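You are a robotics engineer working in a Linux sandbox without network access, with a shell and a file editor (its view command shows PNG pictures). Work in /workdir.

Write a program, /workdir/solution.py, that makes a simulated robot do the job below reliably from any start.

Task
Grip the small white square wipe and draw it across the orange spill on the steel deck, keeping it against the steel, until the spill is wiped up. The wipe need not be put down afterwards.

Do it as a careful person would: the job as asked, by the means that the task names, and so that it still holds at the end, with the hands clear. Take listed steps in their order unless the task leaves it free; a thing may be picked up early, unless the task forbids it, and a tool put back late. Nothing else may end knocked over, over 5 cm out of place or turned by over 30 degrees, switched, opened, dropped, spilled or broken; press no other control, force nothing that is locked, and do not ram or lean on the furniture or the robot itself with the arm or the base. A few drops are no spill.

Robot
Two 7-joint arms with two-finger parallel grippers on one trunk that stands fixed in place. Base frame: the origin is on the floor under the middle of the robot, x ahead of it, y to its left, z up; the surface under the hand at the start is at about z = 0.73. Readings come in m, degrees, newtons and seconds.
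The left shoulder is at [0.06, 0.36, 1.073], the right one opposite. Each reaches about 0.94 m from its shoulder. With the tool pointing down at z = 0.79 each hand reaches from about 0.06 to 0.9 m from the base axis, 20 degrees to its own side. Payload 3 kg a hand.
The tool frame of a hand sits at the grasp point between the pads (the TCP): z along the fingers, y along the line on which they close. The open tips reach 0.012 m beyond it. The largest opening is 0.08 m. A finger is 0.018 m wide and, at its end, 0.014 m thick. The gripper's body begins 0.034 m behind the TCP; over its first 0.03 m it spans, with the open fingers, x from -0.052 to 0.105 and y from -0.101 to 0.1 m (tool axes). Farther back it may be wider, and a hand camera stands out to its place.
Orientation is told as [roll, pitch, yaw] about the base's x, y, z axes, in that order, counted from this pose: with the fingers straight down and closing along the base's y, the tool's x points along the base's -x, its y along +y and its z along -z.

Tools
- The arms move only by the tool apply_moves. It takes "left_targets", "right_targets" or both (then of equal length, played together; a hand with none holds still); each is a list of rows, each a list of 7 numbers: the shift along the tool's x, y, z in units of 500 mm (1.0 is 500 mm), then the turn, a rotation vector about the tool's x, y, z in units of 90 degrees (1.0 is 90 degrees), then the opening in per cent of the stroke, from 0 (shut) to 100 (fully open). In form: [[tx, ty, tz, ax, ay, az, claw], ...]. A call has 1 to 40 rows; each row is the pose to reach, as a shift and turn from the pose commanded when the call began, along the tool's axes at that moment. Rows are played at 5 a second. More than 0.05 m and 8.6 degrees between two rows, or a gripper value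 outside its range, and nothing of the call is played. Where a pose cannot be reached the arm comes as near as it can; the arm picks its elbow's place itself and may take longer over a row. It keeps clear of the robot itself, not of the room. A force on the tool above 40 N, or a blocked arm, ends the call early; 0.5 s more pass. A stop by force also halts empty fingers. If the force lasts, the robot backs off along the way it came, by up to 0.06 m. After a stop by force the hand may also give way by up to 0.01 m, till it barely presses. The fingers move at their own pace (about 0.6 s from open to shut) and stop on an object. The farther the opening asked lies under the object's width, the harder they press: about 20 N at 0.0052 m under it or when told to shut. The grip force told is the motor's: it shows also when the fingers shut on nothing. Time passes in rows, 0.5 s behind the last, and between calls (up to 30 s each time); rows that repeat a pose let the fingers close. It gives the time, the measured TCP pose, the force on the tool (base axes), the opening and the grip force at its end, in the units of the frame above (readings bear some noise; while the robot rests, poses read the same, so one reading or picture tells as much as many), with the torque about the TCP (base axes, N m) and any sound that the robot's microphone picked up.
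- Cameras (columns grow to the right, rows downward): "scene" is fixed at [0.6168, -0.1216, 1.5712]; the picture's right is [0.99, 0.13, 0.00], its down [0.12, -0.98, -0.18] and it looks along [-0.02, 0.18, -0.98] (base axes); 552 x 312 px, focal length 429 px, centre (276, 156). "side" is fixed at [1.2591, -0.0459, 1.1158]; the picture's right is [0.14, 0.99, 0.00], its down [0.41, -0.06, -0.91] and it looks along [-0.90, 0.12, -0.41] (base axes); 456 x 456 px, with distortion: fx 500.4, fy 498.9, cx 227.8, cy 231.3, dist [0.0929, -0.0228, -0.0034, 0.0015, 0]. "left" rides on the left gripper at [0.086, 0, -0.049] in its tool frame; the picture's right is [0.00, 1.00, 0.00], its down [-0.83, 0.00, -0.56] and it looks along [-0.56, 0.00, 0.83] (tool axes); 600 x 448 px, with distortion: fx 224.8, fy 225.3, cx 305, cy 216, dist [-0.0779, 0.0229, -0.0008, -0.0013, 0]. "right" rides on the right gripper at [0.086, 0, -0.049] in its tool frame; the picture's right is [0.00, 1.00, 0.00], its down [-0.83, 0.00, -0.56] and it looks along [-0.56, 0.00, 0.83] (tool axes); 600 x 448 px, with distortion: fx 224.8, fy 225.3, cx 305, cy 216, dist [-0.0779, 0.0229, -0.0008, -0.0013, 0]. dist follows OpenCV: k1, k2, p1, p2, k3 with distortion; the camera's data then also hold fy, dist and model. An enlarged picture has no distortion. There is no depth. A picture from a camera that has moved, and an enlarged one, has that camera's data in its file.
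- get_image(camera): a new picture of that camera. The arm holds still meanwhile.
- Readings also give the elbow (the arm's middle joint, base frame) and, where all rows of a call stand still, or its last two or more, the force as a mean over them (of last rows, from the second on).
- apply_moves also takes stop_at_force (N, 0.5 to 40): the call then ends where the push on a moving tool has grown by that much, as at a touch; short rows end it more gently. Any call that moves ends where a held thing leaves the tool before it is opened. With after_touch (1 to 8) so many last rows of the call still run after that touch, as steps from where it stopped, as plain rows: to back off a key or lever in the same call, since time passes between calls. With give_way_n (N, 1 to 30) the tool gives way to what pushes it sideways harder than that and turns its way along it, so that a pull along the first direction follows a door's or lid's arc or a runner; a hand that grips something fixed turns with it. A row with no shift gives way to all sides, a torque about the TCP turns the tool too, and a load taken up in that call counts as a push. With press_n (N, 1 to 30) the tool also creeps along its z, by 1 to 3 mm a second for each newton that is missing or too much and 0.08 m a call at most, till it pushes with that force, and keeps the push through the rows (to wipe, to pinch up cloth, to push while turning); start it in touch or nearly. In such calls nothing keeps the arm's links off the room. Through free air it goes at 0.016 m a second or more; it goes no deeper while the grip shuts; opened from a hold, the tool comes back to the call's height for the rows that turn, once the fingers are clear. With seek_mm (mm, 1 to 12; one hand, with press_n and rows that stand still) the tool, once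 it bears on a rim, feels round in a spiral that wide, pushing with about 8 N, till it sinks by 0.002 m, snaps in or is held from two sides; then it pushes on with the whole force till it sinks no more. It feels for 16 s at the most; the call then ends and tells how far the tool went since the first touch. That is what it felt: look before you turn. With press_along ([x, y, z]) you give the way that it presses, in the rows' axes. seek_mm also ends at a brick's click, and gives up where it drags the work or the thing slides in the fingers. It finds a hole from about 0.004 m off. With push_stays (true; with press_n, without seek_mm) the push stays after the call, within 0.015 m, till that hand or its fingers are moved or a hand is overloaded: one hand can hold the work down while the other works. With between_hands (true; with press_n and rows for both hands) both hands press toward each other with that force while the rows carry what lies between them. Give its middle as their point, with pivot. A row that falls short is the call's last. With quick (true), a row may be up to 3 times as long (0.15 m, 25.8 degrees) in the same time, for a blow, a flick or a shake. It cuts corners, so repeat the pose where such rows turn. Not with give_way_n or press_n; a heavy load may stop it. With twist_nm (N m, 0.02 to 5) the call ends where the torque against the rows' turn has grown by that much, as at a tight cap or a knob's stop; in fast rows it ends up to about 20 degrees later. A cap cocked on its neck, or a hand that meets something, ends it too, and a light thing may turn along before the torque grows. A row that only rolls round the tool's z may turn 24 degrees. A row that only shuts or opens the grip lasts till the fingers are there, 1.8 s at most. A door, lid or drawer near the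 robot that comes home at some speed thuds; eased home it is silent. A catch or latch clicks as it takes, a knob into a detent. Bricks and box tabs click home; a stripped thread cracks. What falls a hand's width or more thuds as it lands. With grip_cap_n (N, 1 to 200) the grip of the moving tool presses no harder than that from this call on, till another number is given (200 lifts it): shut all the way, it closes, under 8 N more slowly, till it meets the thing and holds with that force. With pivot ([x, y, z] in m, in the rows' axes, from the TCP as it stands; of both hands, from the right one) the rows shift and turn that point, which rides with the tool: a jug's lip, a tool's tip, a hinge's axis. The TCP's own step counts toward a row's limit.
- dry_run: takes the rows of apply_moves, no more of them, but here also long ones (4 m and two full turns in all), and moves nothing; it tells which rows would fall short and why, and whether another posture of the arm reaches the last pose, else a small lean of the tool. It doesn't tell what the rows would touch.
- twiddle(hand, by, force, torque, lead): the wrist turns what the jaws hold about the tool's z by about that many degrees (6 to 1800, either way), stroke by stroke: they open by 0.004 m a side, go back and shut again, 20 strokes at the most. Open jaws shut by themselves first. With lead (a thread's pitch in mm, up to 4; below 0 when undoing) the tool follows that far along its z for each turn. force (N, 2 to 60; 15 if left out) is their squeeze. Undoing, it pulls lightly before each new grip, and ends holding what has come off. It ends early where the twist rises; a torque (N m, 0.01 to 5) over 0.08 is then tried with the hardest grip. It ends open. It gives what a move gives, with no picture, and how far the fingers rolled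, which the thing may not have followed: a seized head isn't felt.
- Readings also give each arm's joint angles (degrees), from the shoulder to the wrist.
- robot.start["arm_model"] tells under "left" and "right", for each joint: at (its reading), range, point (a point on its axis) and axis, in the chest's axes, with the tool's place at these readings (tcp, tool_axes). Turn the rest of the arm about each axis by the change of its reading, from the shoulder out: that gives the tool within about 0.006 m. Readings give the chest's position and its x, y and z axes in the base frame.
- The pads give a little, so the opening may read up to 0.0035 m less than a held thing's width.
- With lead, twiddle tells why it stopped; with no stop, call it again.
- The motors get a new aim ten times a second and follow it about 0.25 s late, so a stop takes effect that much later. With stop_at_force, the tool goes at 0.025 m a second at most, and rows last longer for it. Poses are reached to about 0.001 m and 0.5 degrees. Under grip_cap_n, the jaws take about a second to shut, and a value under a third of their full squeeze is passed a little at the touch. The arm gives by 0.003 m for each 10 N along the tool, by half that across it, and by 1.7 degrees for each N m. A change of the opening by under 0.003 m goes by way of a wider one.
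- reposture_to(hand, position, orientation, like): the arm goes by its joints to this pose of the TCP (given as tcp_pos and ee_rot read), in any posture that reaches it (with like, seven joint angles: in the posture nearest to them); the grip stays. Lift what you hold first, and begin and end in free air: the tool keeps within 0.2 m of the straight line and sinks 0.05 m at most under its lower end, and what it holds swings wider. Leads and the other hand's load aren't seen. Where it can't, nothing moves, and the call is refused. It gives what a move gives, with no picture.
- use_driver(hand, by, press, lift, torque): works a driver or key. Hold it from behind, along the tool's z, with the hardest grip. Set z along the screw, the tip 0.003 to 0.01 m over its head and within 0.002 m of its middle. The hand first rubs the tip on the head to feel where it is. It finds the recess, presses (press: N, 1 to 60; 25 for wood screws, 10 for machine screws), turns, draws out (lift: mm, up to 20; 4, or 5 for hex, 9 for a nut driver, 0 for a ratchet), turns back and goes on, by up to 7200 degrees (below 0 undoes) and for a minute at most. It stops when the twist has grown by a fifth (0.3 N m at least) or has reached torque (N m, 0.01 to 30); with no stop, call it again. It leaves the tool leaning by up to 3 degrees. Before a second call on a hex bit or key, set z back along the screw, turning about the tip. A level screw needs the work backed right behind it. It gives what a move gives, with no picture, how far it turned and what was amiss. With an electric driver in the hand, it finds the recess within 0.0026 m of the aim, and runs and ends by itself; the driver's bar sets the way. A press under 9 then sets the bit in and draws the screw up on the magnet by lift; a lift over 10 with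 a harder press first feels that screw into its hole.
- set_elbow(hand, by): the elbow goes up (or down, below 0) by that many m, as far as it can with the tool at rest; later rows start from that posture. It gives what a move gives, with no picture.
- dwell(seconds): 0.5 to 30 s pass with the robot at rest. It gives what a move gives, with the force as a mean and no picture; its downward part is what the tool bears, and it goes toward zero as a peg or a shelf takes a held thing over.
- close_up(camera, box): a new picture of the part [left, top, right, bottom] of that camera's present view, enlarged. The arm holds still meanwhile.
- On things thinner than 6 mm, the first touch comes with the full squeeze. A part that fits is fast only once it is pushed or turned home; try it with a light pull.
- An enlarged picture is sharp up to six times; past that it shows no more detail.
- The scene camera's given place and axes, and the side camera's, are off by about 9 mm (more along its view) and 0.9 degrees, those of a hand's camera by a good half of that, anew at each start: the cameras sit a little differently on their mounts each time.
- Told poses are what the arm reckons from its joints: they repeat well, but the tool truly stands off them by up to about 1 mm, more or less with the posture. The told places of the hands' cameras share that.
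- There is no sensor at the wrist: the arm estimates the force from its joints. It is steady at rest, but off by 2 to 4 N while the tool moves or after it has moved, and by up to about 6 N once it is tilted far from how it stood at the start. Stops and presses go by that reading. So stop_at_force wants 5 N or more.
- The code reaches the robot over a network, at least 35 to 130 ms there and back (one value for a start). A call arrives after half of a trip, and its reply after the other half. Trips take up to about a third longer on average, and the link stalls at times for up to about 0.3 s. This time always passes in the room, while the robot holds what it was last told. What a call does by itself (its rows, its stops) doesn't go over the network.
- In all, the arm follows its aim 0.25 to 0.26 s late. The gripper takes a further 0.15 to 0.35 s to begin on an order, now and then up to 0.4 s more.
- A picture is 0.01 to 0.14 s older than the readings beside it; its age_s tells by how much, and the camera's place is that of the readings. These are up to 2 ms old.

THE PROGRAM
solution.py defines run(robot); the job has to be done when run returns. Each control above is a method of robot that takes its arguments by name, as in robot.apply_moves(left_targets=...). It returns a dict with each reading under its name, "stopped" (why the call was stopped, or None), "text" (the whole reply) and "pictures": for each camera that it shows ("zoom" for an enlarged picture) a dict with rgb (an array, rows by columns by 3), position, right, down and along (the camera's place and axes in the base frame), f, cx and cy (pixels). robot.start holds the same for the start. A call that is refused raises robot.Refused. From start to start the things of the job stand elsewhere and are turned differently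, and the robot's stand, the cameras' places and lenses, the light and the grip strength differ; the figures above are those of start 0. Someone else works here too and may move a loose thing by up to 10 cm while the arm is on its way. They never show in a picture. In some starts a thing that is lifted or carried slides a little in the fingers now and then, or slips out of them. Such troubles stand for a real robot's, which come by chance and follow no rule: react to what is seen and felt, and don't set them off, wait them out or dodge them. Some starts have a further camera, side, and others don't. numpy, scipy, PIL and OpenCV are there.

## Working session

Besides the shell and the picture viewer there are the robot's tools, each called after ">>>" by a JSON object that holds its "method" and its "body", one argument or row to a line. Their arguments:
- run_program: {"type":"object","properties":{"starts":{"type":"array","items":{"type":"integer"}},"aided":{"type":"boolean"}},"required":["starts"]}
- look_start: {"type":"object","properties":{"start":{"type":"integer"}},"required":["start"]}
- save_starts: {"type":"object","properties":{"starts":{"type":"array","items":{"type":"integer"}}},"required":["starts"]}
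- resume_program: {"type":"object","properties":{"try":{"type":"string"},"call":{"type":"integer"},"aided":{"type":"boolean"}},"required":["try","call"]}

Start 0 reads:
time_s: 0.0
left_tcp_pos: [0.572, 0.3038, 1.0087]
left_ee_rot: [0.0, 0.0, 0.0]
left_force: [0.0, 0.0, 0.0]
left_torque: [0.0, 0.0, 0.0]
left_width: 0.0802
left_gripper_force: 0.0
left_joint angles: [3.8, -1.3, 2.4, 129.9, 0.1, 51.4, 6.2]
left_elbow: [0.135, 0.3511, 1.391]
right_tcp_pos: [0.5845, -0.1829, 1.0053]
right_ee_rot: [0.0, 0.0, 0.0]
right_force: [0.0, 0.0, 0.0]
right_torque: [0.0, 0.0, 0.0]
right_width: 0.0802
right_gripper_force: 0.0
right_joint angles: [13.1, 5.2, 5.6, 122.3, -0.6, 52.6, 19.1]
right_elbow: [0.1659, -0.3269, 1.3799]
chest position: [0.0002, 0.0001, 1.073]
chest axes: [[1.0, -0.0002, 0.0], [0.0002, 1.0, 0.0], [0.0, 0.0, 1.0]]
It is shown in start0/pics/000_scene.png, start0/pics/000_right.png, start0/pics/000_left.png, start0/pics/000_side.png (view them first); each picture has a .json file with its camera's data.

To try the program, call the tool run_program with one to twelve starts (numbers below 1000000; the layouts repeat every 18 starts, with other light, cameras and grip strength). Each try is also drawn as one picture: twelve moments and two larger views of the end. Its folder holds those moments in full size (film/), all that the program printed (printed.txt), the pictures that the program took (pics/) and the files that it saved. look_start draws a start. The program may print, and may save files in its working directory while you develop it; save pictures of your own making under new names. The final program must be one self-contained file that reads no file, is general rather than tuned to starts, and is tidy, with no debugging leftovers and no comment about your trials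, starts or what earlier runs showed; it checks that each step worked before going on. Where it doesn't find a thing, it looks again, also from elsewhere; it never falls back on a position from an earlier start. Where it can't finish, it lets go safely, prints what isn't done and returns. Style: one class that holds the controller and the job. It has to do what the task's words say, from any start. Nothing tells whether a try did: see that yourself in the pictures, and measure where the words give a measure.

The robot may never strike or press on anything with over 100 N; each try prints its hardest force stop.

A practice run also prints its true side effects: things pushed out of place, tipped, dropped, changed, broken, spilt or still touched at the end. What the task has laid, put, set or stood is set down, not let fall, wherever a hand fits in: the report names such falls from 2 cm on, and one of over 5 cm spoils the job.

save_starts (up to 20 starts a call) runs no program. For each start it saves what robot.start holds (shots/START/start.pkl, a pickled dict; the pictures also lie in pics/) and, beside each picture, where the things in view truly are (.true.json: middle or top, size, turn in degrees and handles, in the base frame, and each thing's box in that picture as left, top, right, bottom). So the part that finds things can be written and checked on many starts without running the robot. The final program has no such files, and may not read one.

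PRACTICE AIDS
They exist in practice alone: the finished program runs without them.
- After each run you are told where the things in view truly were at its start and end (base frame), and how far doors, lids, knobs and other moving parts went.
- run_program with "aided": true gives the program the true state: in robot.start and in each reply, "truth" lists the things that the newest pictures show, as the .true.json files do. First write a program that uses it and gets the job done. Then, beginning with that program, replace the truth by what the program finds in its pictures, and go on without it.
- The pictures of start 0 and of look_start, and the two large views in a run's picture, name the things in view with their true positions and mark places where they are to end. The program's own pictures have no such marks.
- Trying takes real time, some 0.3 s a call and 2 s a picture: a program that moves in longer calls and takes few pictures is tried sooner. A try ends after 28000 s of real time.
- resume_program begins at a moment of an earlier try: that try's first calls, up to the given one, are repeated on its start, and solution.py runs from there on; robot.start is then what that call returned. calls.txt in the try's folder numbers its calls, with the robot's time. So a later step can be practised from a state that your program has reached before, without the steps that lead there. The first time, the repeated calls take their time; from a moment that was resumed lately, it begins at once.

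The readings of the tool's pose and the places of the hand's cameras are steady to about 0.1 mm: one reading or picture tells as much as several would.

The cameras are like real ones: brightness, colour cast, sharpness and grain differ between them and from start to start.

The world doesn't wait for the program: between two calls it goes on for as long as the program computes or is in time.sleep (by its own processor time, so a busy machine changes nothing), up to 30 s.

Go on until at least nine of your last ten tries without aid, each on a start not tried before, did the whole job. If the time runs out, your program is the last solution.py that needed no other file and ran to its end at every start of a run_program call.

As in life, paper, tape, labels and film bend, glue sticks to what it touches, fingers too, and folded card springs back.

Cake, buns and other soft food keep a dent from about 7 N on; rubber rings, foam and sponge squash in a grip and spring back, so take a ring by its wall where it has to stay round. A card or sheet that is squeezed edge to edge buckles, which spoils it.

```bash
cd /workdir; ls -laR . | head -50; cat start0/pics/*.json
```

```text
.:
total 16
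drwxr-xr-x  4 agent agent 4096 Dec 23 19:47 .
drwxr-xr-x 22 root  root  4096 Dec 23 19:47 ..
drwxr-xr-x  2 agent agent 4096 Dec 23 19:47 pics
drwxr-xr-x  3 agent agent 4096 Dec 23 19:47 start0

./pics:
total 8
drwxr-xr-x 2 agent agent 4096 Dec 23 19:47 .
drwxr-xr-x 4 agent agent 4096 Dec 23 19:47 ..

./start0:
total 12
drwxr-xr-x 3 agent agent 4096 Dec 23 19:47 .
drwxr-xr-x 4 agent agent 4096 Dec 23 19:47 ..
drwxr-xr-x 2 agent agent 4096 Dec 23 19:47 pics

./start0/pics:
total 1304
drwxr-xr-x 2 agent agent   4096 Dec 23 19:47 .
drwxr-xr-x 3 agent agent   4096 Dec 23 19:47 ..
-rw-r--r-- 1 agent agent    270 Jan  1  1970 000_left.json
-rw-r--r-- 1 agent agent 341706 Jan  1  1970 000_left.png
-rw-r--r-- 1 agent agent    277 Jan  1  1970 000_right.json
-rw-r--r-- 1 agent agent 416503 Jan  1  1970 000_right.png
-rw-r--r-- 1 agent agent    198 Jan  1  1970 000_scene.json
-rw-r--r-- 1 agent agent 264837 Jan  1  1970 000_scene.png
-rw-r--r-- 1 agent agent    277 Jan  1  1970 000_side.json
-rw-r--r-- 1 agent agent 281776 Jan  1  1970 000_side.png
{"position": [0.4858, 0.3039, 1.0579], "right": [0.001, 1.0, 0.0], "down": [0.8265, -0.0009, 0.563], "along": [0.563, -0.0005, -0.8265], "f": 224.8, "cx": 305.0, "cy": 216.0, "fy": 225.3, "dist": [-0.0779, 0.0229, -0.0008, -0.0013, 0], "model": "radial", "age_s": 0.027}{"position": [0.4989, -0.1835, 1.0556], "right": [0.0012, 1.0, 0.0005], "down": [0.8266, -0.0012, 0.5629], "along": [0.5629, -0.0003, -0.8266], "f": 224.8, "cx": 305.0, "cy": 216.0, "fy": 225.3, "dist": [-0.0779, 0.0229, -0.0008, -0.0013, 0], "model": "radial", "age_s": 0.021}{"position": [0.6168, -0.1216, 1.5712], "right": [0.9919, 0.1268, 0.0], "down": [0.1247, -0.9753, -0.1823], "along": [-0.0231, 0.1808, -0.9832], "f": 428.6, "cx": 276.0, "cy": 156.0, "age_s": 0.022}{"position":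 [1.2591, -0.0459, 1.1158], "right": [0.1362, 0.9907, 0.0], "down": [0.4083, -0.0561, -0.9111], "along": [-0.9026, 0.1241, -0.4121], "f": 500.4, "cx": 227.8, "cy": 231.3, "fy": 498.9, "dist": [0.0929, -0.0228, -0.0034, 0.0015, 0], "model": "radial", "age_s": 0.043}
```

View /workdir/start0/pics/000_scene.png

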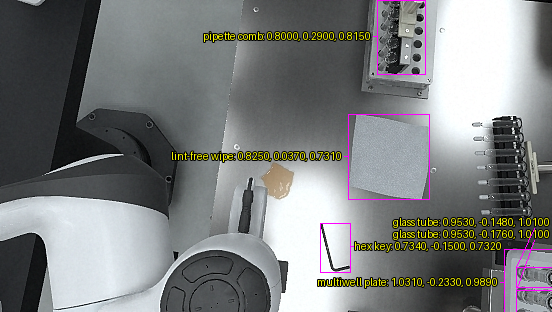

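View /workdir/start0/pics/000_right.png

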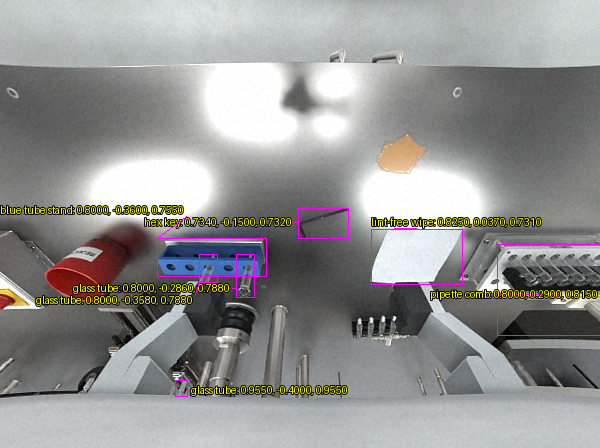

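View /workdir/start0/pics/000_left.png

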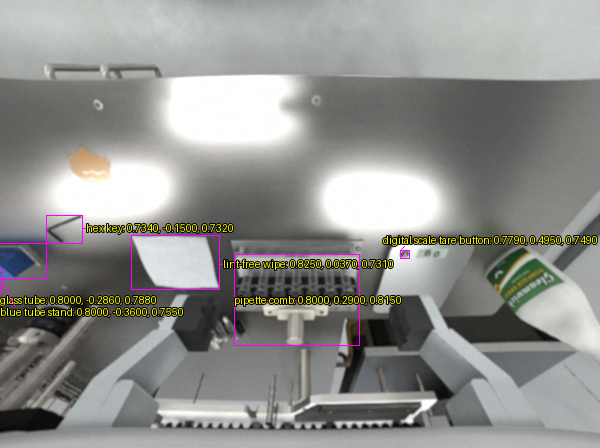

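View /workdir/start0/pics/000_side.png

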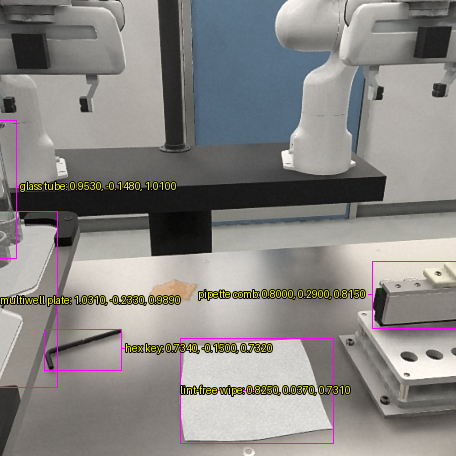

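>>> {"method": "save_starts", "body": {
  "starts": [0,1,2,3,4,5,6,7,8,9,10,11,12,13,14,15,16,17]
}}

```text
shots/0: start.pkl, pics/000_scene.true.json, pics/000_right.true.json, pics/000_left.true.json, pics/000_side.true.json
shots/1: start.pkl, pics/000_scene.true.json, pics/000_right.true.json, pics/000_left.true.json, pics/000_side.true.json
shots/2: start.pkl, pics/000_scene.true.json, pics/000_right.true.json, pics/000_left.true.json, pics/000_side.true.json
shots/3: start.pkl, pics/000_scene.true.json, pics/000_right.true.json, pics/000_left.true.json, pics/000_side.true.json
shots/4: start.pkl, pics/000_scene.true.json, pics/000_right.true.json, pics/000_left.true.json, pics/000_side.true.json
shots/5: start.pkl, pics/000_scene.true.json, pics/000_right.true.json, pics/000_left.true.json, pics/000_side.true.json
shots/6: start.pkl, pics/000_scene.true.json, pics/000_right.true.json, pics/000_left.true.json, pics/000_side.true.json
shots/7: start.pkl, pics/000_scene.true.json, pics/000_right.true.json, pics/000_left.true.json, pics/000_side.true.json
shots/8: start.pkl, pics/000_scene.true.json, pics/000_right.true.json, pics/000_left.true.json, pics/000_side.true.json
shots/9: start.pkl, pics/000_scene.true.json, pics/000_right.true.json, pics/000_left.true.json, pics/000_side.true.json
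shots/10: start.pkl, pics/000_scene.true.json, pics/000_right.true.json, pics/000_left.true.json, pics/000_side.true.json
shots/11: start.pkl, pics/000_scene.true.json, pics/000_right.true.json, pics/000_left.true.json, pics/000_side.true.json
shots/12: start.pkl, pics/000_scene.true.json, pics/000_right.true.json, pics/000_left.true.json, pics/000_side.true.json
shots/13: start.pkl, pics/000_scene.true.json, pics/000_right.true.json, pics/000_left.true.json, pics/000_side.true.json
shots/14: start.pkl, pics/000_scene.true.json, pics/000_right.true.json, pics/000_left.true.json, pics/000_side.true.json
shots/15: start.pkl, pics/000_scene.true.json, pics/000_right.true.json, pics/000_left.true.json, pics/000_side.true.json
shots/16: start.pkl, pics/000_scene.true.json, pics/000_right.true.json, pics/000_left.true.json, pics/000_side.true.json
shots/17: start.pkl, pics/000_scene.true.json, pics/000_right.true.json, pics/000_left.true.json, pics/000_side.true.json
```

```bash
cd /workdir; ls shots/0 shots/0/pics; cat shots/0/pics/000_scene.true.json; echo; python3 -c "
import pickle
s=pickle.load(open('shots/0/start.pkl','rb'))
for k,v in s.items():
    if k=='pictures':
        for c,p in v.items(): print(c,{a:(b if a!='rgb' else b.shape) for a,b in p.items()})
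    else: print(k,repr(v)[:3000])
"; nproc; python3 -V; python3 -c "import cv2,scipy,numpy;print(cv2.__version__,scipy.__version__,numpy.__version__)"
```

```text
shots/0:
pics
start.pkl

shots/0/pics:
000_left.json
000_left.png
000_left.true.json
000_right.json
000_right.png
000_right.true.json
000_scene.json
000_scene.png
000_scene.true.json
000_side.json
000_side.png
000_side.true.json
{"time_s": 0.0, "things": [{"name": "lint-free wipe", "centre": [0.825, 0.037, 0.731], "corners": [[0.899, 0.108, 0.731], [0.752, 0.116, 0.731], [0.748, -0.032, 0.732], [0.895, -0.039, 0.731]], "top_z": 0.732, "own_corners": [[0.752, 0.116, 0.731], [0.748, -0.032, 0.732], [0.895, -0.039, 0.731], [0.899, 0.108, 0.731]], "lies_open": 1.0, "box": [348, 114, 429, 199]}, {"name": "pipette comb", "centre": [0.8, 0.29, 0.815], "size": [0.202, 0.043, 0.161], "yaw": -90.0, "tilt": 5, "foot_top_z": [0.733, 0.897], "handles": [[0.812, 0.29, 0.874]], "box": [377, 0, 425, 74]}, {"name": "hex key", "centre": [0.734, -0.15, 0.732], "size": [0.095, 0.036, 0.005], "yaw": -70.0, "tilt": 0, "foot_top_z": [0.73, 0.735], "handles": [[0.717, -0.146, 0.732]], "box": [320, 223, 350, 272]}, {"name": "glass tube", "centre": [0.8, -0.286, 0.788], "size": [0.023, 0.023, 0.092], "yaw": -90.0, "tilt": 3, "foot_top_z": [0.741, 0.835]}, {"name": "glass tube", "centre": [0.8, -0.358, 0.788], "size": [0.023, 0.023, 0.092], "yaw": -90.0, "tilt": 3, "foot_top_z": [0.741, 0.835]}, {"name": "glass tube", "centre": [0.953, -0.176, 1.01], "size": [0.023, 0.023, 0.092], "yaw": -90.0, "tilt": 3, "foot_top_z": [0.963, 1.057], "box": [516, 290, 552, 312]}, {"name": "glass tube", "centre": [0.953, -0.148, 1.01], "size": [0.023, 0.023, 0.092], "yaw": -90.0, "tilt": 3, "foot_top_z": [0.963, 1.057], "box": [516, 267, 552, 287]}, {"name":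 "blue tube stand", "centre": [0.8, -0.36, 0.755], "size": [0.19, 0.06, 0.05], "yaw": -90.0, "tilt": 0, "foot_top_z": [0.73, 0.78]}, {"name": "digital scale tare button", "centre": [0.779, 0.495, 0.749], "handles": [[0.779, 0.495, 0.751]], "moves": "slides", "axis": [0.0, 0.0, -1.0], "now": -0.0, "shut_open": [0.0, 0.002]}, {"name": "glass tube", "centre": [0.955, -0.4, 0.955], "size": [0.023, 0.023, 0.092], "yaw": -90.0, "tilt": 0, "foot_top_z": [0.909, 1.002]}, {"name": "multiwell plate", "centre": [1.031, -0.233, 0.989], "size": [0.23, 0.202, 0.019], "yaw": -90.0, "tilt": 0, "foot_top_z": [0.98, 0.999], "box": [504, 249, 552, 312]}]}
stopped None
text 'time_s: 0.0\nleft_tcp_pos: [0.572, 0.3038, 1.0087]\nleft_ee_rot: [0.0, 0.0, 0.0]\nleft_force: [0.0, 0.0, 0.0]\nleft_torque: [0.0, 0.0, 0.0]\nleft_width: 0.0802\nleft_gripper_force: 0.0\nleft_joint angles: [3.8, -1.3, 2.4, 129.9, 0.1, 51.4, 6.2]\nleft_elbow: [0.135, 0.3511, 1.391]\nright_tcp_pos: [0.5845, -0.1829, 1.0053]\nright_ee_rot: [0.0, 0.0, 0.0]\nright_force: [0.0, 0.0, 0.0]\nright_torque: [0.0, 0.0, 0.0]\nright_width: 0.0802\nright_gripper_force: 0.0\nright_joint angles: [13.1, 5.2, 5.6, 122.3, -0.6, 52.6, 19.1]\nright_elbow: [0.1659, -0.3269, 1.3799]\nchest position: [0.0002, 0.0001, 1.073]\nchest axes: [[1.0, -0.0002, 0.0], [0.0002, 1.0, 0.0], [0.0, 0.0, 1.0]]'
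time_s 0.0
left_tcp_pos [0.572, 0.3038, 1.0087]
left_ee_rot [0.0, 0.0, 0.0]
left_force [0.0, 0.0, 0.0]
left_torque [0.0, 0.0, 0.0]
left_width 0.0802
left_gripper_force 0.0
left_joint angles [3.8, -1.3, 2.4, 129.9, 0.1, 51.4, 6.2]
left_elbow [0.135, 0.3511, 1.391]
right_tcp_pos [0.5845, -0.1829, 1.0053]
right_ee_rot [0.0, 0.0, 0.0]
right_force [0.0, 0.0, 0.0]
right_torque [0.0, 0.0, 0.0]
right_width 0.0802
right_gripper_force 0.0
right_joint angles [13.1, 5.2, 5.6, 122.3, -0.6, 52.6, 19.1]
right_elbow [0.1659, -0.3269, 1.3799]
chest position [0.0002, 0.0001, 1.073]
chest axes [[1.0, -0.0002, 0.0], [0.0002, 1.0, 0.0], [0.0, 0.0, 1.0]]
scene {'position': array([ 0.6168, -0.1216,  1.5712]), 'right': array([0.9919, 0.1268, 0.    ]), 'down': array([ 0.1247, -0.9753, -0.1823]), 'along': array([-0.0231,  0.1808, -0.9832]), 'f': 428.6, 'cx': 276.0, 'cy': 156.0, 'age_s': 0.022, 'rgb': (312, 552, 3)}
right {'position': array([ 0.4989, -0.1835,  1.0556]), 'right': array([1.2e-03, 1.0e+00, 5.0e-04]), 'down': array([ 0.8266, -0.0012,  0.5629]), 'along': array([ 5.629e-01, -3.000e-04, -8.266e-01]), 'f': 224.8, 'cx': 305.0, 'cy': 216.0, 'fy': 225.3, 'dist': array([-0.0779,  0.0229, -0.0008, -0.0013,  0.    ]), 'model': 'radial', 'age_s': 0.021, 'rgb': (448, 600, 3)}
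left {'position': array([0.4858, 0.3039, 1.0579]), 'right': array([0.001, 1.   , 0.   ]), 'down': array([ 0.8265, -0.0009,  0.563 ]), 'along': array([ 5.630e-01, -5.000e-04, -8.265e-01]), 'f': 224.8, 'cx': 305.0, 'cy': 216.0, 'fy': 225.3, 'dist': array([-0.0779,  0.0229, -0.0008, -0.0013,  0.    ]), 'model': 'radial', 'age_s': 0.027, 'rgb': (448, 600, 3)}
side {'position': array([ 1.2591, -0.0459,  1.1158]), 'right': array([0.1362, 0.9907, 0.    ]), 'down': array([ 0.4083, -0.0561, -0.9111]), 'along': array([-0.9026,  0.1241, -0.4121]), 'f': 500.4, 'cx': 227.8, 'cy': 231.3, 'fy': 498.9, 'dist': array([ 0.0929, -0.0228, -0.0034,  0.0015,  0.    ]), 'model': 'radial', 'age_s': 0.043, 'rgb': (456, 456, 3)}
arm_model {'left': {'at': [3.84, -1.31, 2.41, 129.9, 0.05, 51.39, 6.18], 'range': [[-164.0, 164.0], [-99.0, 99.0], [-164.0, 164.0], [6.0, 174.0], [-164.0, 164.0], [-33.0, 179.0], [-209.0, 119.0]], 'point': [[0.06, 0.36, 0.0], [0.06, 0.36, 0.0], [0.0528, 0.3605, 0.3159], [0.1348, 0.3515, 0.3178], [0.4843, 0.3134, 0.1428], [0.4843, 0.3134, 0.1428], [0.5718, 0.3039, 0.0358]], 'axis': [[0.0, 0.0, -1.0], [0.0669, 0.9978, 0.0], [0.0228, -0.0015, -0.9997], [0.1088, 0.9941, 0.001], [-0.777, 0.0845, 0.6238], [0.1082, 0.9941, 0.0002], [-0.0003, -0.0002, 1.0]], 'slides': [False, False, False, False, False, False, False], 'tcp': [0.5719, 0.3039, -0.0642], 'tool_axes': [[-1.0, 0.0005, -0.0003], [0.0005, 1.0, 0.0002], [0.0003, 0.0002, -1.0]]}, 'right': {'at': [13.1, 5.18, 5.64, 122.29, -0.62, 52.55, 19.12], 'range': [[-164.0, 164.0], [-99.0, 99.0], [-164.0, 164.0], [6.0, 174.0], [-164.0, 164.0], [-33.0, 179.0], [-209.0, 119.0]], 'point': [[0.06, -0.36, 0.0], [0.06, -0.36, 0.0], [0.0878, -0.3535, 0.3147], [0.1656, -0.3271, 0.3073], [0.5014, -0.2118, 0.1393], [0.5014, -0.2118, 0.1393], [0.5845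, -0.1829, 0.0323]], 'axis': [[0.0, 0.0, 1.0], [-0.2267, 0.974, 0.0], [0.0879, 0.0205, 0.9959], [-0.3209, 0.9471, 0.0089], [0.7502, 0.2599, -0.608], [-0.3271, 0.945, 0.0003], [-0.0001, 0.0003, -1.0]], 'slides': [False, False, False, False, False, False, False], 'tcp': [0.5845, -0.1829, -0.0677], 'tool_axes': [[-1.0, 0.0005, 0.0001], [0.0005, 1.0, 0.0003], [-0.0001, 0.0003, -1.0]]}}
2
Python 3.13.15
4.12.0 1.16.1 2.3.5
```

```bash
cd /workdir; mkdir -p view; python3 -c "
import pickle,cv2,numpy as np
for cam in ['scene','right','left','side']:
    ims=[]
    for i in range(18):
        s=pickle.load(open(f'shots/{i}/start.pkl','rb'))
        if cam not in s['pictures']: print(i,'no',cam); continue
        im=s['pictures'][cam]['rgb'][:,:,::-1].copy()
        if cam=='scene': print(i,im.shape,s['pictures'][cam]['position'],s['pictures'][cam]['f'],s['left_tcp_pos'],s['right_tcp_pos'],s['chest position'] if 'chest position' in s else None)
        im=cv2.resize(im,(552,312) if cam=='scene' else (450,336))
        cv2.putText(im,str(i),(5,25),0,0.9,(0,255,255),2)
        ims.append(im)
    n=3 if cam=='scene' else 4
    while len(ims)%n: ims.append(ims[0]*0)
    cv2.imwrite(f'view/all_{cam}.png',np.vstack([np.hstack(ims[j:j+n]) for j in range(0,len(ims),n)]))
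"
```

```text
0 (312, 552, 3) [ 0.6168 -0.1216  1.5712] 428.6 [0.572, 0.3038, 1.0087] [0.5845, -0.1829, 1.0053] [0.0002, 0.0001, 1.073]
1 (312, 552, 3) [ 0.6285 -0.042   1.5872] 428.6 [0.5719, 0.2159, 0.9919] [0.5467, -0.1812, 1.0124] [0.0001, 0.0, 1.073]
2 (312, 552, 3) [0.8122 0.0627 1.5527] 380.3 [0.5256, 0.1346, 1.0074] [0.5038, -0.2309, 0.9969] [-0.0001, 0.0, 1.0731]
3 (312, 552, 3) [1.0102 0.0536 1.8666] 428.6 [0.6169, 0.2639, 0.9773] [0.4671, -0.2414, 0.919] [0.0001, -0.0001, 1.0732]
4 (312, 552, 3) [0.6859 0.0491 1.588 ] 361.2 [0.6404, 0.2765, 0.9222] [0.6388, -0.234, 0.9599] [-0.0002, -0.0001, 1.0729]
5 (312, 552, 3) [0.5672 0.1345 1.5886] 428.6 [0.4757, 0.2566, 1.0184] [0.6186, -0.2133, 0.9578] [-0.0, -0.0, 1.073]
6 (312, 552, 3) [0.7672 0.0861 1.5366] 363.5 [0.5787, 0.2031, 0.9639] [0.4819, -0.2255, 0.987] [-0.0, -0.0001, 1.073]
7 (312, 552, 3) [ 0.6441 -0.2422  1.597 ] 428.6 [0.5528, 0.2393, 1.0132] [0.5481, -0.3274, 0.9451] [-0.0001, 0.0001, 1.0731]
8 (312, 552, 3) [ 0.7674 -0.0316  1.5761] 421.9 [0.4894, 0.2207, 1.0125] [0.5571, -0.2476, 1.0167] [0.0001, -0.0001, 1.0732]
9 (312, 552, 3) [0.8612 0.1416 1.5385] 363.6 [0.482, 0.2743, 0.9287] [0.543, -0.2161, 0.932] [-0.0002, -0.0, 1.0731]
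10 (312, 552, 3) [0.3046 0.0843 1.5856] 415.8 [0.5631, 0.3032, 1.0162] [0.5375, -0.2514, 0.9221] [0.0001, -0.0, 1.0729]
11 (312, 552, 3) [0.6613 0.1267 1.5821] 388.4 [0.5331, 0.2777, 0.917] [0.5073, -0.1493, 0.9108] [0.0001, 0.0001, 1.0729]
12 (312, 552, 3) [ 0.2884 -0.1343  1.5816] 370.1 [0.5812, 0.2938, 1.0059] [0.5475, -0.2455, 0.9752] [0.0001, -0.0001, 1.073]
13 (312, 552, 3) [ 0.5712 -0.0107  1.5962] 428.6 [0.5561, 0.2766, 0.9339] [0.5802, -0.2021, 0.9569] [-0.0, -0.0001, 1.0729]
14 (312, 552, 3) [0.4081 0.1884 1.588 ] 428.6 [0.5795, 0.2956, 0.9884] [0.6117, -0.2127, 1.0196] [0.0001, 0.0001, 1.073]
15 (312, 552, 3) [ 0.6365 -0.1347  1.5893] 428.6 [0.6411, 0.2616, 0.957] [0.6158, -0.2772, 0.9232] [-0.0, 0.0002, 1.073]
16 (312, 552, 3) [ 0.308  -0.1256  1.5823] 398.7 [0.609, 0.2934, 0.9953] [0.6114, -0.2728, 1.001] [0.0, -0.0, 1.0731]
17 (312, 552, 3) [ 0.5692 -0.0182  1.5957] 366.9 [0.4889, 0.2228, 1.0179] [0.5111, -0.2617, 1.009] [-0.0001, 0.0001, 1.0729]
```

View /workdir/view/all_scene.png

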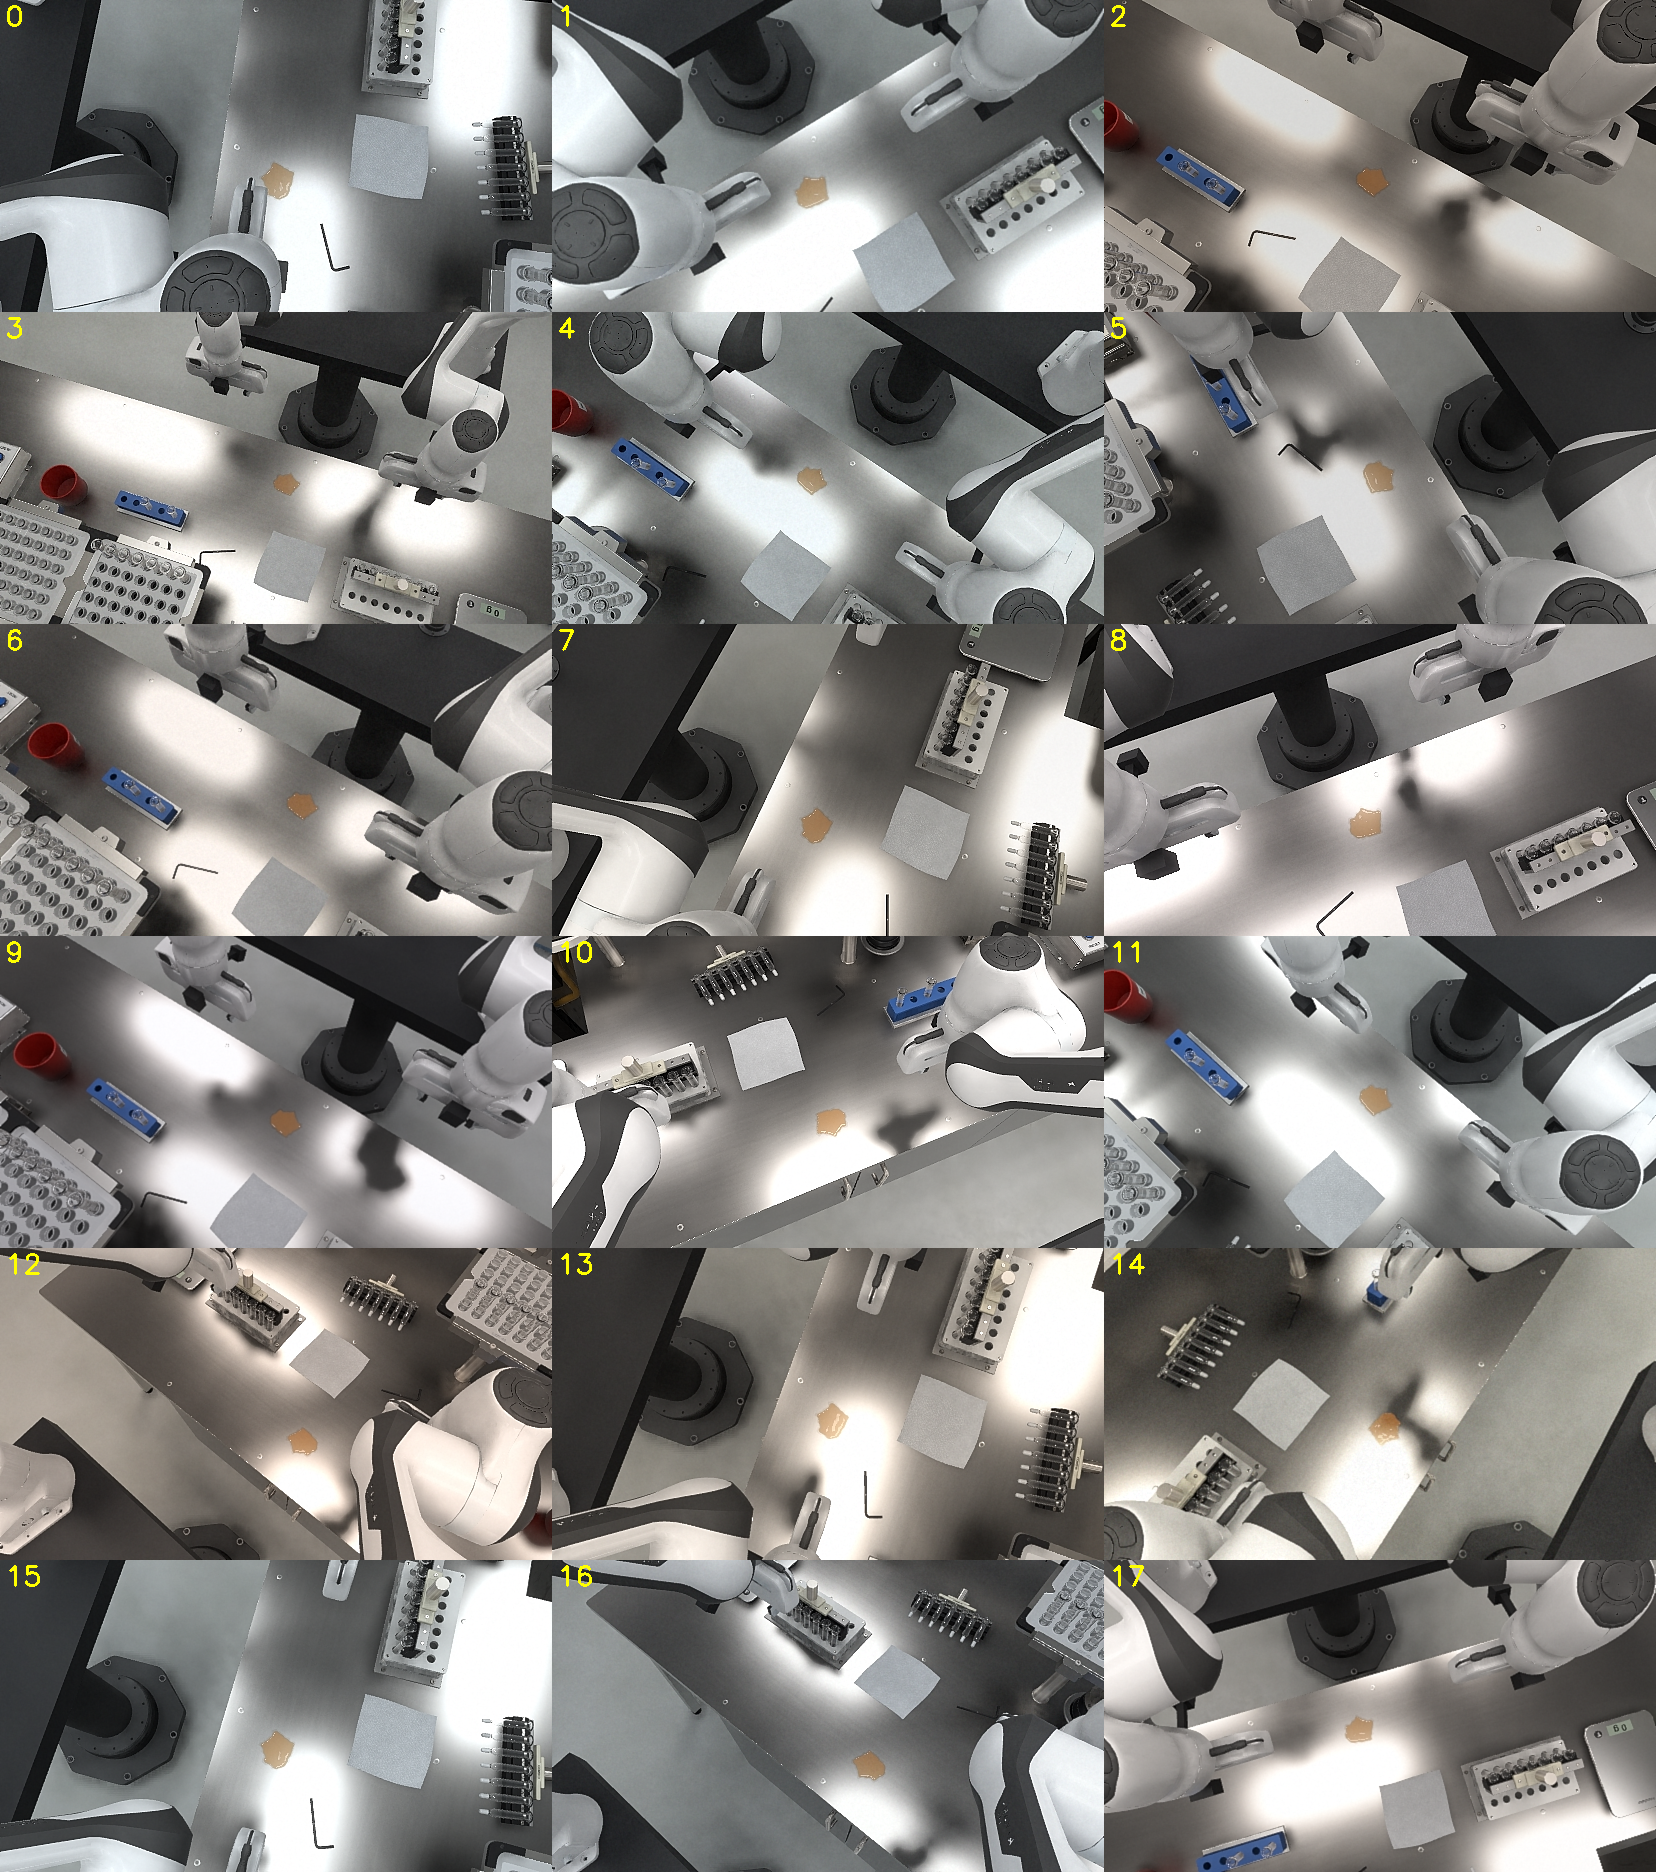

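View /workdir/view/all_right.png

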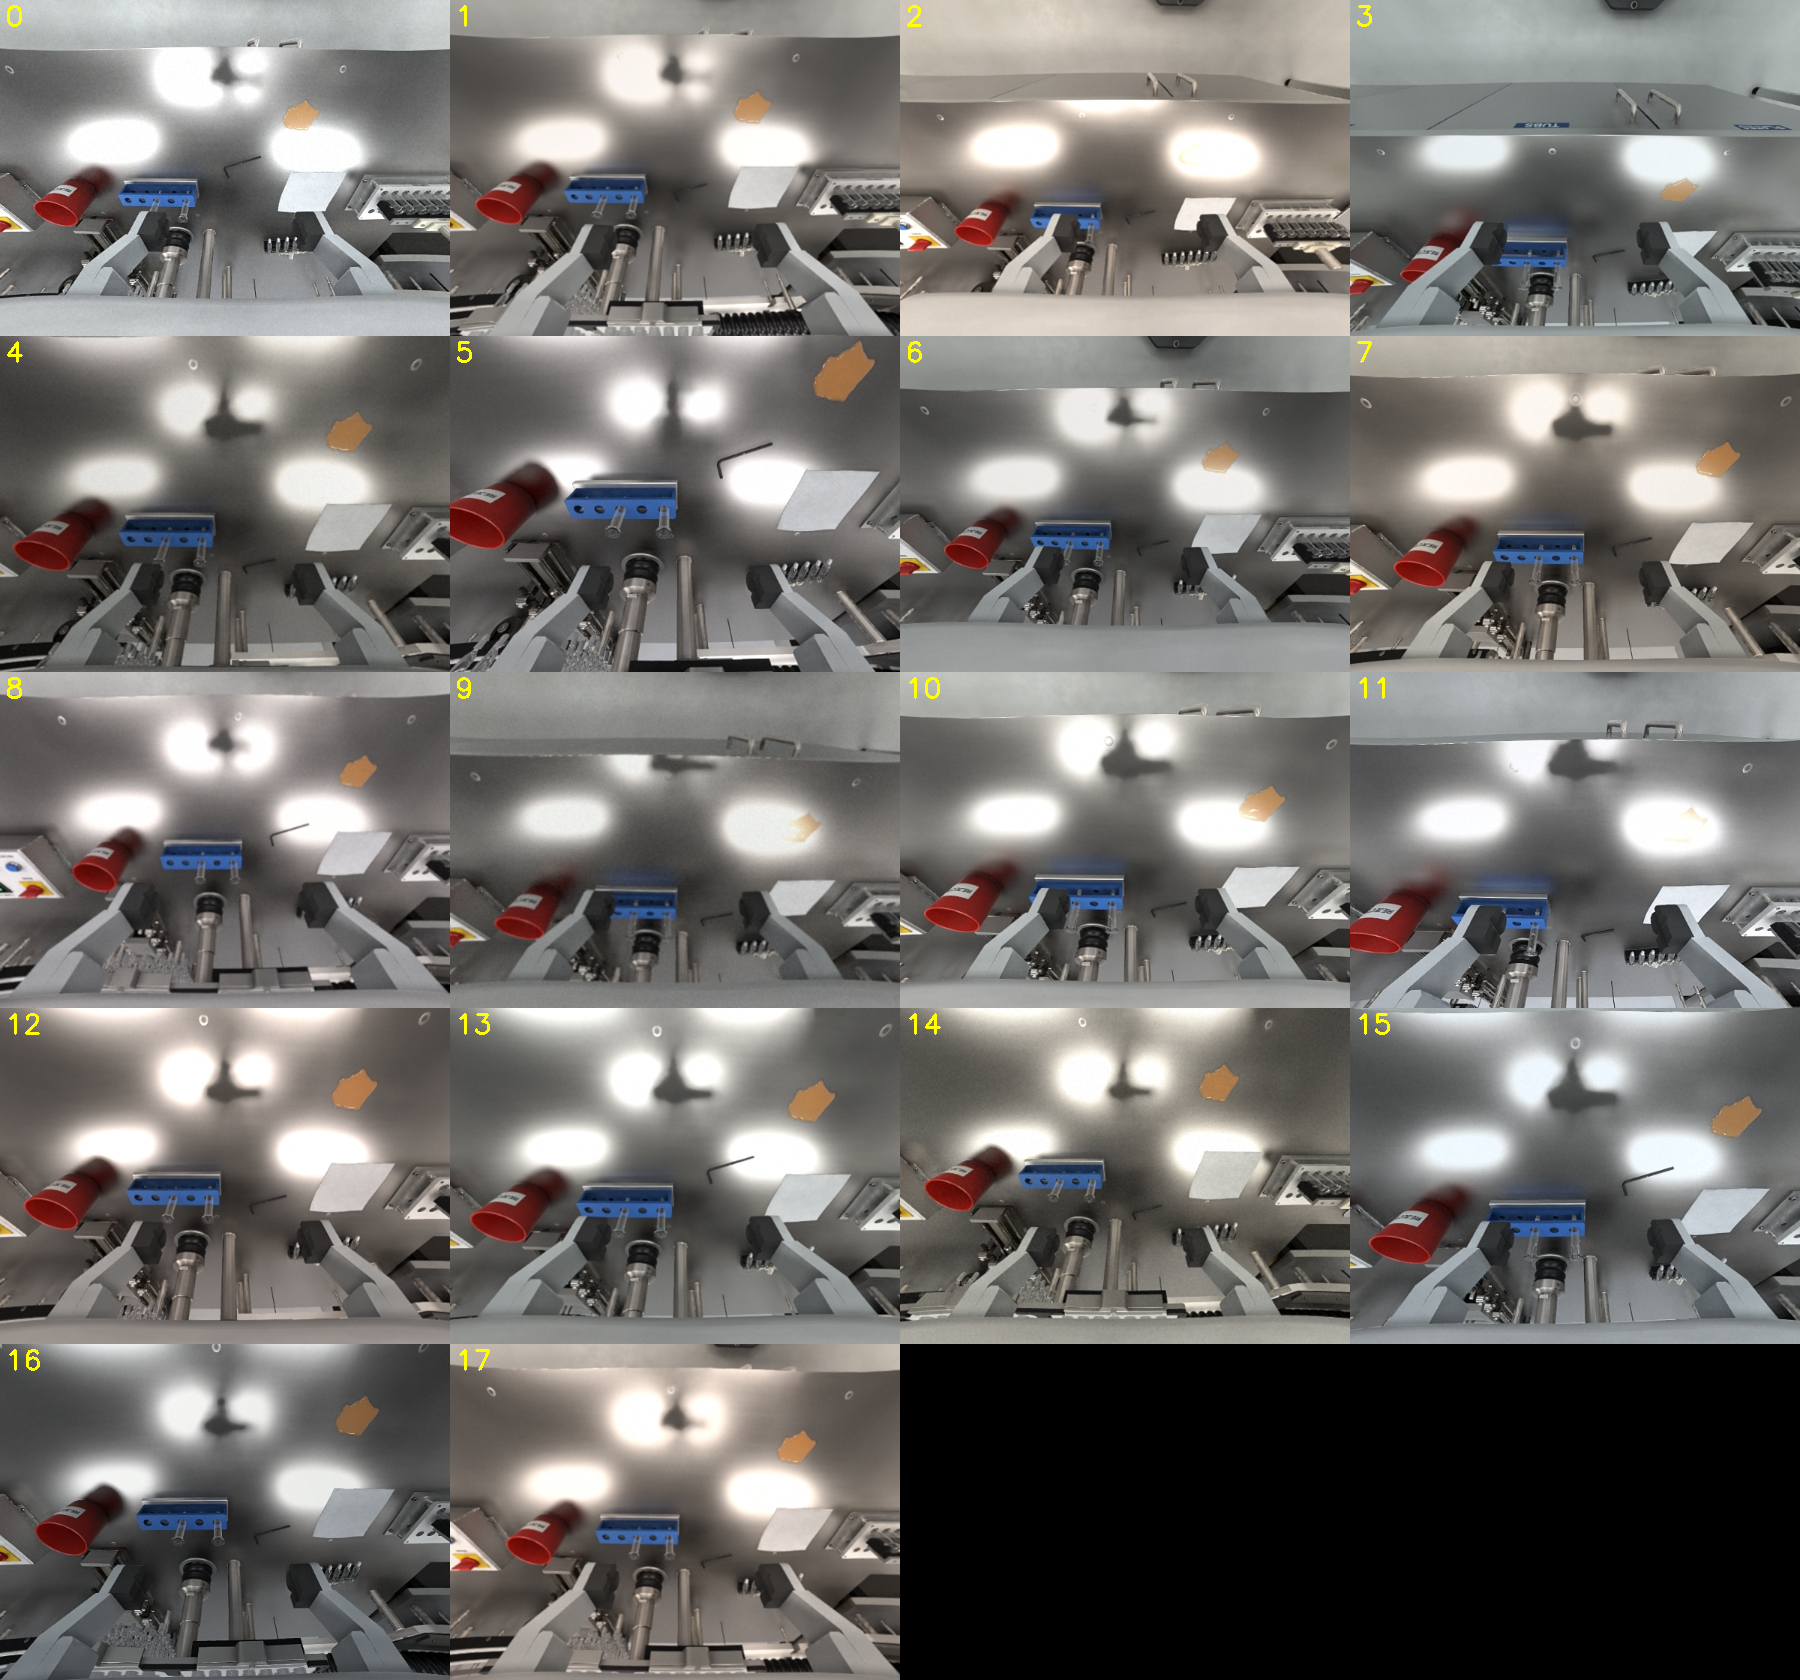

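```bash
cd /workdir; python3 -c "
import json,glob
for i in range(18):
    seen={}
    for f in glob.glob(f'shots/{i}/pics/*.true.json'):
        for t in json.load(open(f))['things']:
            seen[(t['name'],tuple(t['centre']))]=t
    print('---',i)
    for (n,c),t in seen.items():
        if 'wipe' in n: print('  ',n,c,t['corners'],t['top_z'],t['lies_open'])
        elif c[2]<0.9 and 'tube'!=n[-4:]: print('  ',n,c,t.get('size'),t.get('yaw'))
"
```

```text
--- 0
   lint-free wipe (0.825, 0.037, 0.731) [[0.899, 0.108, 0.731], [0.752, 0.116, 0.731], [0.748, -0.032, 0.732], [0.895, -0.039, 0.731]] 0.732 1.0
   pipette comb (0.8, 0.29, 0.815) [0.202, 0.043, 0.161] -90.0
   hex key (0.734, -0.15, 0.732) [0.095, 0.036, 0.005] -70.0
   blue tube stand (0.8, -0.36, 0.755) [0.19, 0.06, 0.05] -90.0
   digital scale tare button (0.779, 0.495, 0.749) None None
--- 1
   lint-free wipe (0.775, 0.037, 0.731) [[0.849, 0.108, 0.731], [0.702, 0.116, 0.731], [0.698, -0.032, 0.732], [0.845, -0.039, 0.731]] 0.732 1.0
   pipette comb (0.75, 0.29, 0.815) [0.202, 0.043, 0.161] -90.0
   hex key (0.783, -0.15, 0.732) [0.095, 0.036, 0.005] -70.0
   blue tube stand (0.75, -0.36, 0.755) [0.19, 0.06, 0.05] -90.0
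   digital scale tare button (0.729, 0.495, 0.749) None None
--- 2
   lint-free wipe (0.825, -0.013, 0.731) [[0.899, 0.058, 0.731], [0.752, 0.066, 0.731], [0.748, -0.081, 0.732], [0.895, -0.089, 0.731]] 0.732 1.0
   pipette comb (0.8, 0.24, 0.815) [0.202, 0.043, 0.161] -90.0
   hex key (0.832, -0.2, 0.732) [0.095, 0.036, 0.005] -70.0
   blue tube stand (0.8, -0.41, 0.755) [0.19, 0.06, 0.05] -90.0
--- 3
   lint-free wipe (0.825, 0.037, 0.731) [[0.899, 0.108, 0.731], [0.752, 0.116, 0.731], [0.748, -0.031, 0.732], [0.895, -0.039, 0.731]] 0.732 1.0
   pipette comb (0.8, 0.29, 0.815) [0.202, 0.043, 0.161] -90.0
   digital scale tare button (0.779, 0.495, 0.749) None None
   blue tube stand (0.8, -0.36, 0.755) [0.19, 0.06, 0.05] -90.0
   hex key (0.862, -0.15, 0.732) [0.095, 0.036, 0.005] -70.0
   digital scale (0.865, 0.55, 0.739) [0.17, 0.22, 0.018] -90.0
--- 4
   lint-free wipe (0.825, 0.037, 0.731) [[0.899, 0.108, 0.731], [0.752, 0.116, 0.731], [0.748, -0.032, 0.732], [0.895, -0.039, 0.731]] 0.732 1.0
   pipette comb (0.8, 0.29, 0.815) [0.202, 0.043, 0.161] -90.0
   blue tube stand (0.8, -0.36, 0.755) [0.19, 0.06, 0.05] -90.0
   digital scale tare button (0.779, 0.495, 0.749) None None
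--- 5
   lint-free wipe (0.725, 0.087, 0.731) [[0.799, 0.158, 0.731], [0.652, 0.166, 0.731], [0.648, 0.018, 0.732], [0.795, 0.011, 0.731]] 0.732 1.0
   blue tube stand (0.7, -0.31, 0.755) [0.19, 0.06, 0.05] -90.0
   hex key (0.634, -0.1, 0.732) [0.095, 0.036, 0.005] -70.0
   pipette comb (0.7, 0.34, 0.815) [0.202, 0.043, 0.161] -90.0
--- 6
   lint-free wipe (0.725, 0.037, 0.731) [[0.799, 0.108, 0.731], [0.652, 0.116, 0.731], [0.648, -0.032, 0.732], [0.795, -0.039, 0.731]] 0.732 1.0
   pipette comb (0.7, 0.29, 0.815) [0.202, 0.043, 0.161] -90.0
   blue tube stand (0.7, -0.36, 0.755) [0.19, 0.06, 0.05] -90.0
   digital scale tare button (0.679, 0.495, 0.749) None None
   hex key (0.773, -0.15, 0.732) [0.095, 0.036, 0.005] -70.0
--- 7
   lint-free wipe (0.775, -0.013, 0.731) [[0.849, 0.058, 0.731], [0.702, 0.066, 0.731], [0.698, -0.082, 0.732], [0.845, -0.089, 0.731]] 0.732 1.0
   pipette comb (0.75, 0.24, 0.815) [0.202, 0.043, 0.161] -90.0
   blue tube stand (0.75, -0.41, 0.755) [0.19, 0.06, 0.05] -90.0
   hex key (0.775, -0.2, 0.732) [0.095, 0.036, 0.005] -70.0
   digital scale tare button (0.729, 0.445, 0.749) None None
   reject pot (0.765, -0.65, 0.773) [0.094, 0.092, 0.085] -90.0
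--- 8
   lint-free wipe (0.775, 0.087, 0.731) [[0.849, 0.158, 0.731], [0.702, 0.166, 0.731], [0.698, 0.018, 0.732], [0.845, 0.011, 0.731]] 0.732 1.0
   blue tube stand (0.75, -0.31, 0.755) [0.19, 0.06, 0.05] -90.0
   hex key (0.707, -0.1, 0.732) [0.095, 0.036, 0.005] -70.0
   pipette comb (0.75, 0.34, 0.815) [0.202, 0.043, 0.161] -90.0
--- 9
   lint-free wipe (0.825, 0.087, 0.731) [[0.899, 0.158, 0.731], [0.752, 0.166, 0.731], [0.748, 0.019, 0.732], [0.895, 0.011, 0.731]] 0.732 1.0
   blue tube stand (0.8, -0.31, 0.755) [0.19, 0.06, 0.05] -90.0
   pipette comb (0.8, 0.34, 0.815) [0.202, 0.043, 0.161] -90.0
   hex key (0.912, -0.1, 0.732) [0.095, 0.036, 0.005] -70.0
--- 10
   lint-free wipe (0.775, 0.037, 0.731) [[0.849, 0.108, 0.731], [0.702, 0.116, 0.731], [0.698, -0.032, 0.732], [0.845, -0.039, 0.731]] 0.732 1.0
   pipette comb (0.75, 0.29, 0.815) [0.202, 0.043, 0.161] -90.0
   blue tube stand (0.75, -0.36, 0.755) [0.19, 0.06, 0.05] -90.0
   digital scale tare button (0.729, 0.495, 0.749) None None
   hex key (0.852, -0.15, 0.732) [0.095, 0.036, 0.005] -70.0
   reject pot (0.765, -0.6, 0.773) [0.094, 0.092, 0.085] -90.0
   digital scale (0.815, 0.55, 0.739) [0.17, 0.22, 0.018] -90.0
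--- 11
   lint-free wipe (0.775, 0.087, 0.731) [[0.849, 0.158, 0.731], [0.702, 0.166, 0.731], [0.698, 0.018, 0.732], [0.845, 0.011, 0.731]] 0.732 1.0
   pipette comb (0.75, 0.34, 0.815) [0.202, 0.043, 0.161] -90.0
   blue tube stand (0.75, -0.31, 0.755) [0.19, 0.06, 0.05] -90.0
   digital scale tare button (0.729, 0.545, 0.749) None None
   hex key (0.904, -0.1, 0.732) [0.095, 0.036, 0.005] -70.0
--- 12
   lint-free wipe (0.725, 0.037, 0.731) [[0.799, 0.108, 0.731], [0.652, 0.116, 0.731], [0.648, -0.031, 0.732], [0.795, -0.039, 0.731]] 0.732 1.0
   pipette comb (0.7, 0.29, 0.815) [0.202, 0.043, 0.161] -90.0
   blue tube stand (0.7, -0.36, 0.755) [0.19, 0.06, 0.05] -90.0
   hex key (0.771, -0.15, 0.732) [0.095, 0.036, 0.005] -70.0
   digital scale tare button (0.679, 0.495, 0.749) None None
--- 13
   lint-free wipe (0.775, 0.087, 0.731) [[0.849, 0.158, 0.731], [0.702, 0.166, 0.731], [0.698, 0.018, 0.732], [0.845, 0.011, 0.731]] 0.732 1.0
   pipette comb (0.75, 0.34, 0.815) [0.202, 0.043, 0.161] -90.0
   hex key (0.688, -0.1, 0.732) [0.095, 0.036, 0.005] -70.0
   blue tube stand (0.75, -0.31, 0.755) [0.19, 0.06, 0.05] -90.0
   digital scale tare button (0.729, 0.545, 0.749) None None
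   reject pot (0.765, -0.55, 0.773) [0.094, 0.092, 0.085] -90.0
--- 14
   lint-free wipe (0.775, 0.037, 0.731) [[0.849, 0.108, 0.731], [0.702, 0.116, 0.731], [0.698, -0.032, 0.732], [0.845, -0.039, 0.731]] 0.732 1.0
   pipette comb (0.75, 0.29, 0.815) [0.202, 0.043, 0.161] -90.0
   blue tube stand (0.75, -0.36, 0.755) [0.19, 0.06, 0.05] -90.0
   digital scale tare button (0.729, 0.495, 0.749) None None
   hex key (0.905, -0.15, 0.732) [0.095, 0.036, 0.005] -70.0
   digital scale (0.815, 0.55, 0.739) [0.17, 0.22, 0.018] -90.0
--- 15
   lint-free wipe (0.825, 0.037, 0.731) [[0.899, 0.108, 0.731], [0.752, 0.116, 0.731], [0.748, -0.032, 0.732], [0.895, -0.039, 0.731]] 0.732 1.0
   pipette comb (0.8, 0.29, 0.815) [0.202, 0.043, 0.161] -90.0
   hex key (0.727, -0.15, 0.732) [0.095, 0.036, 0.005] -70.0
   blue tube stand (0.8, -0.36, 0.755) [0.19, 0.06, 0.05] -90.0
   digital scale tare button (0.779, 0.495, 0.749) None None
   reject pot (0.815, -0.6, 0.773) [0.094, 0.092, 0.085] -90.0
   digital scale (0.865, 0.55, 0.739) [0.17, 0.22, 0.018] -90.0
--- 16
   lint-free wipe (0.775, 0.037, 0.731) [[0.849, 0.108, 0.731], [0.702, 0.116, 0.731], [0.698, -0.031, 0.732], [0.845, -0.039, 0.731]] 0.732 1.0
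   pipette comb (0.75, 0.29, 0.815) [0.202, 0.043, 0.161] -90.0
   blue tube stand (0.75, -0.36, 0.755) [0.19, 0.06, 0.05] -90.0
   digital scale tare button (0.729, 0.495, 0.749) None None
--- 17
   lint-free wipe (0.725, 0.037, 0.731) [[0.799, 0.108, 0.731], [0.652, 0.116, 0.731], [0.648, -0.031, 0.732], [0.795, -0.039, 0.731]] 0.732 1.0
   pipette comb (0.7, 0.29, 0.815) [0.202, 0.043, 0.161] -90.0
   blue tube stand (0.7, -0.36, 0.755) [0.19, 0.06, 0.05] -90.0
   digital scale tare button (0.679, 0.495, 0.749) None None
```

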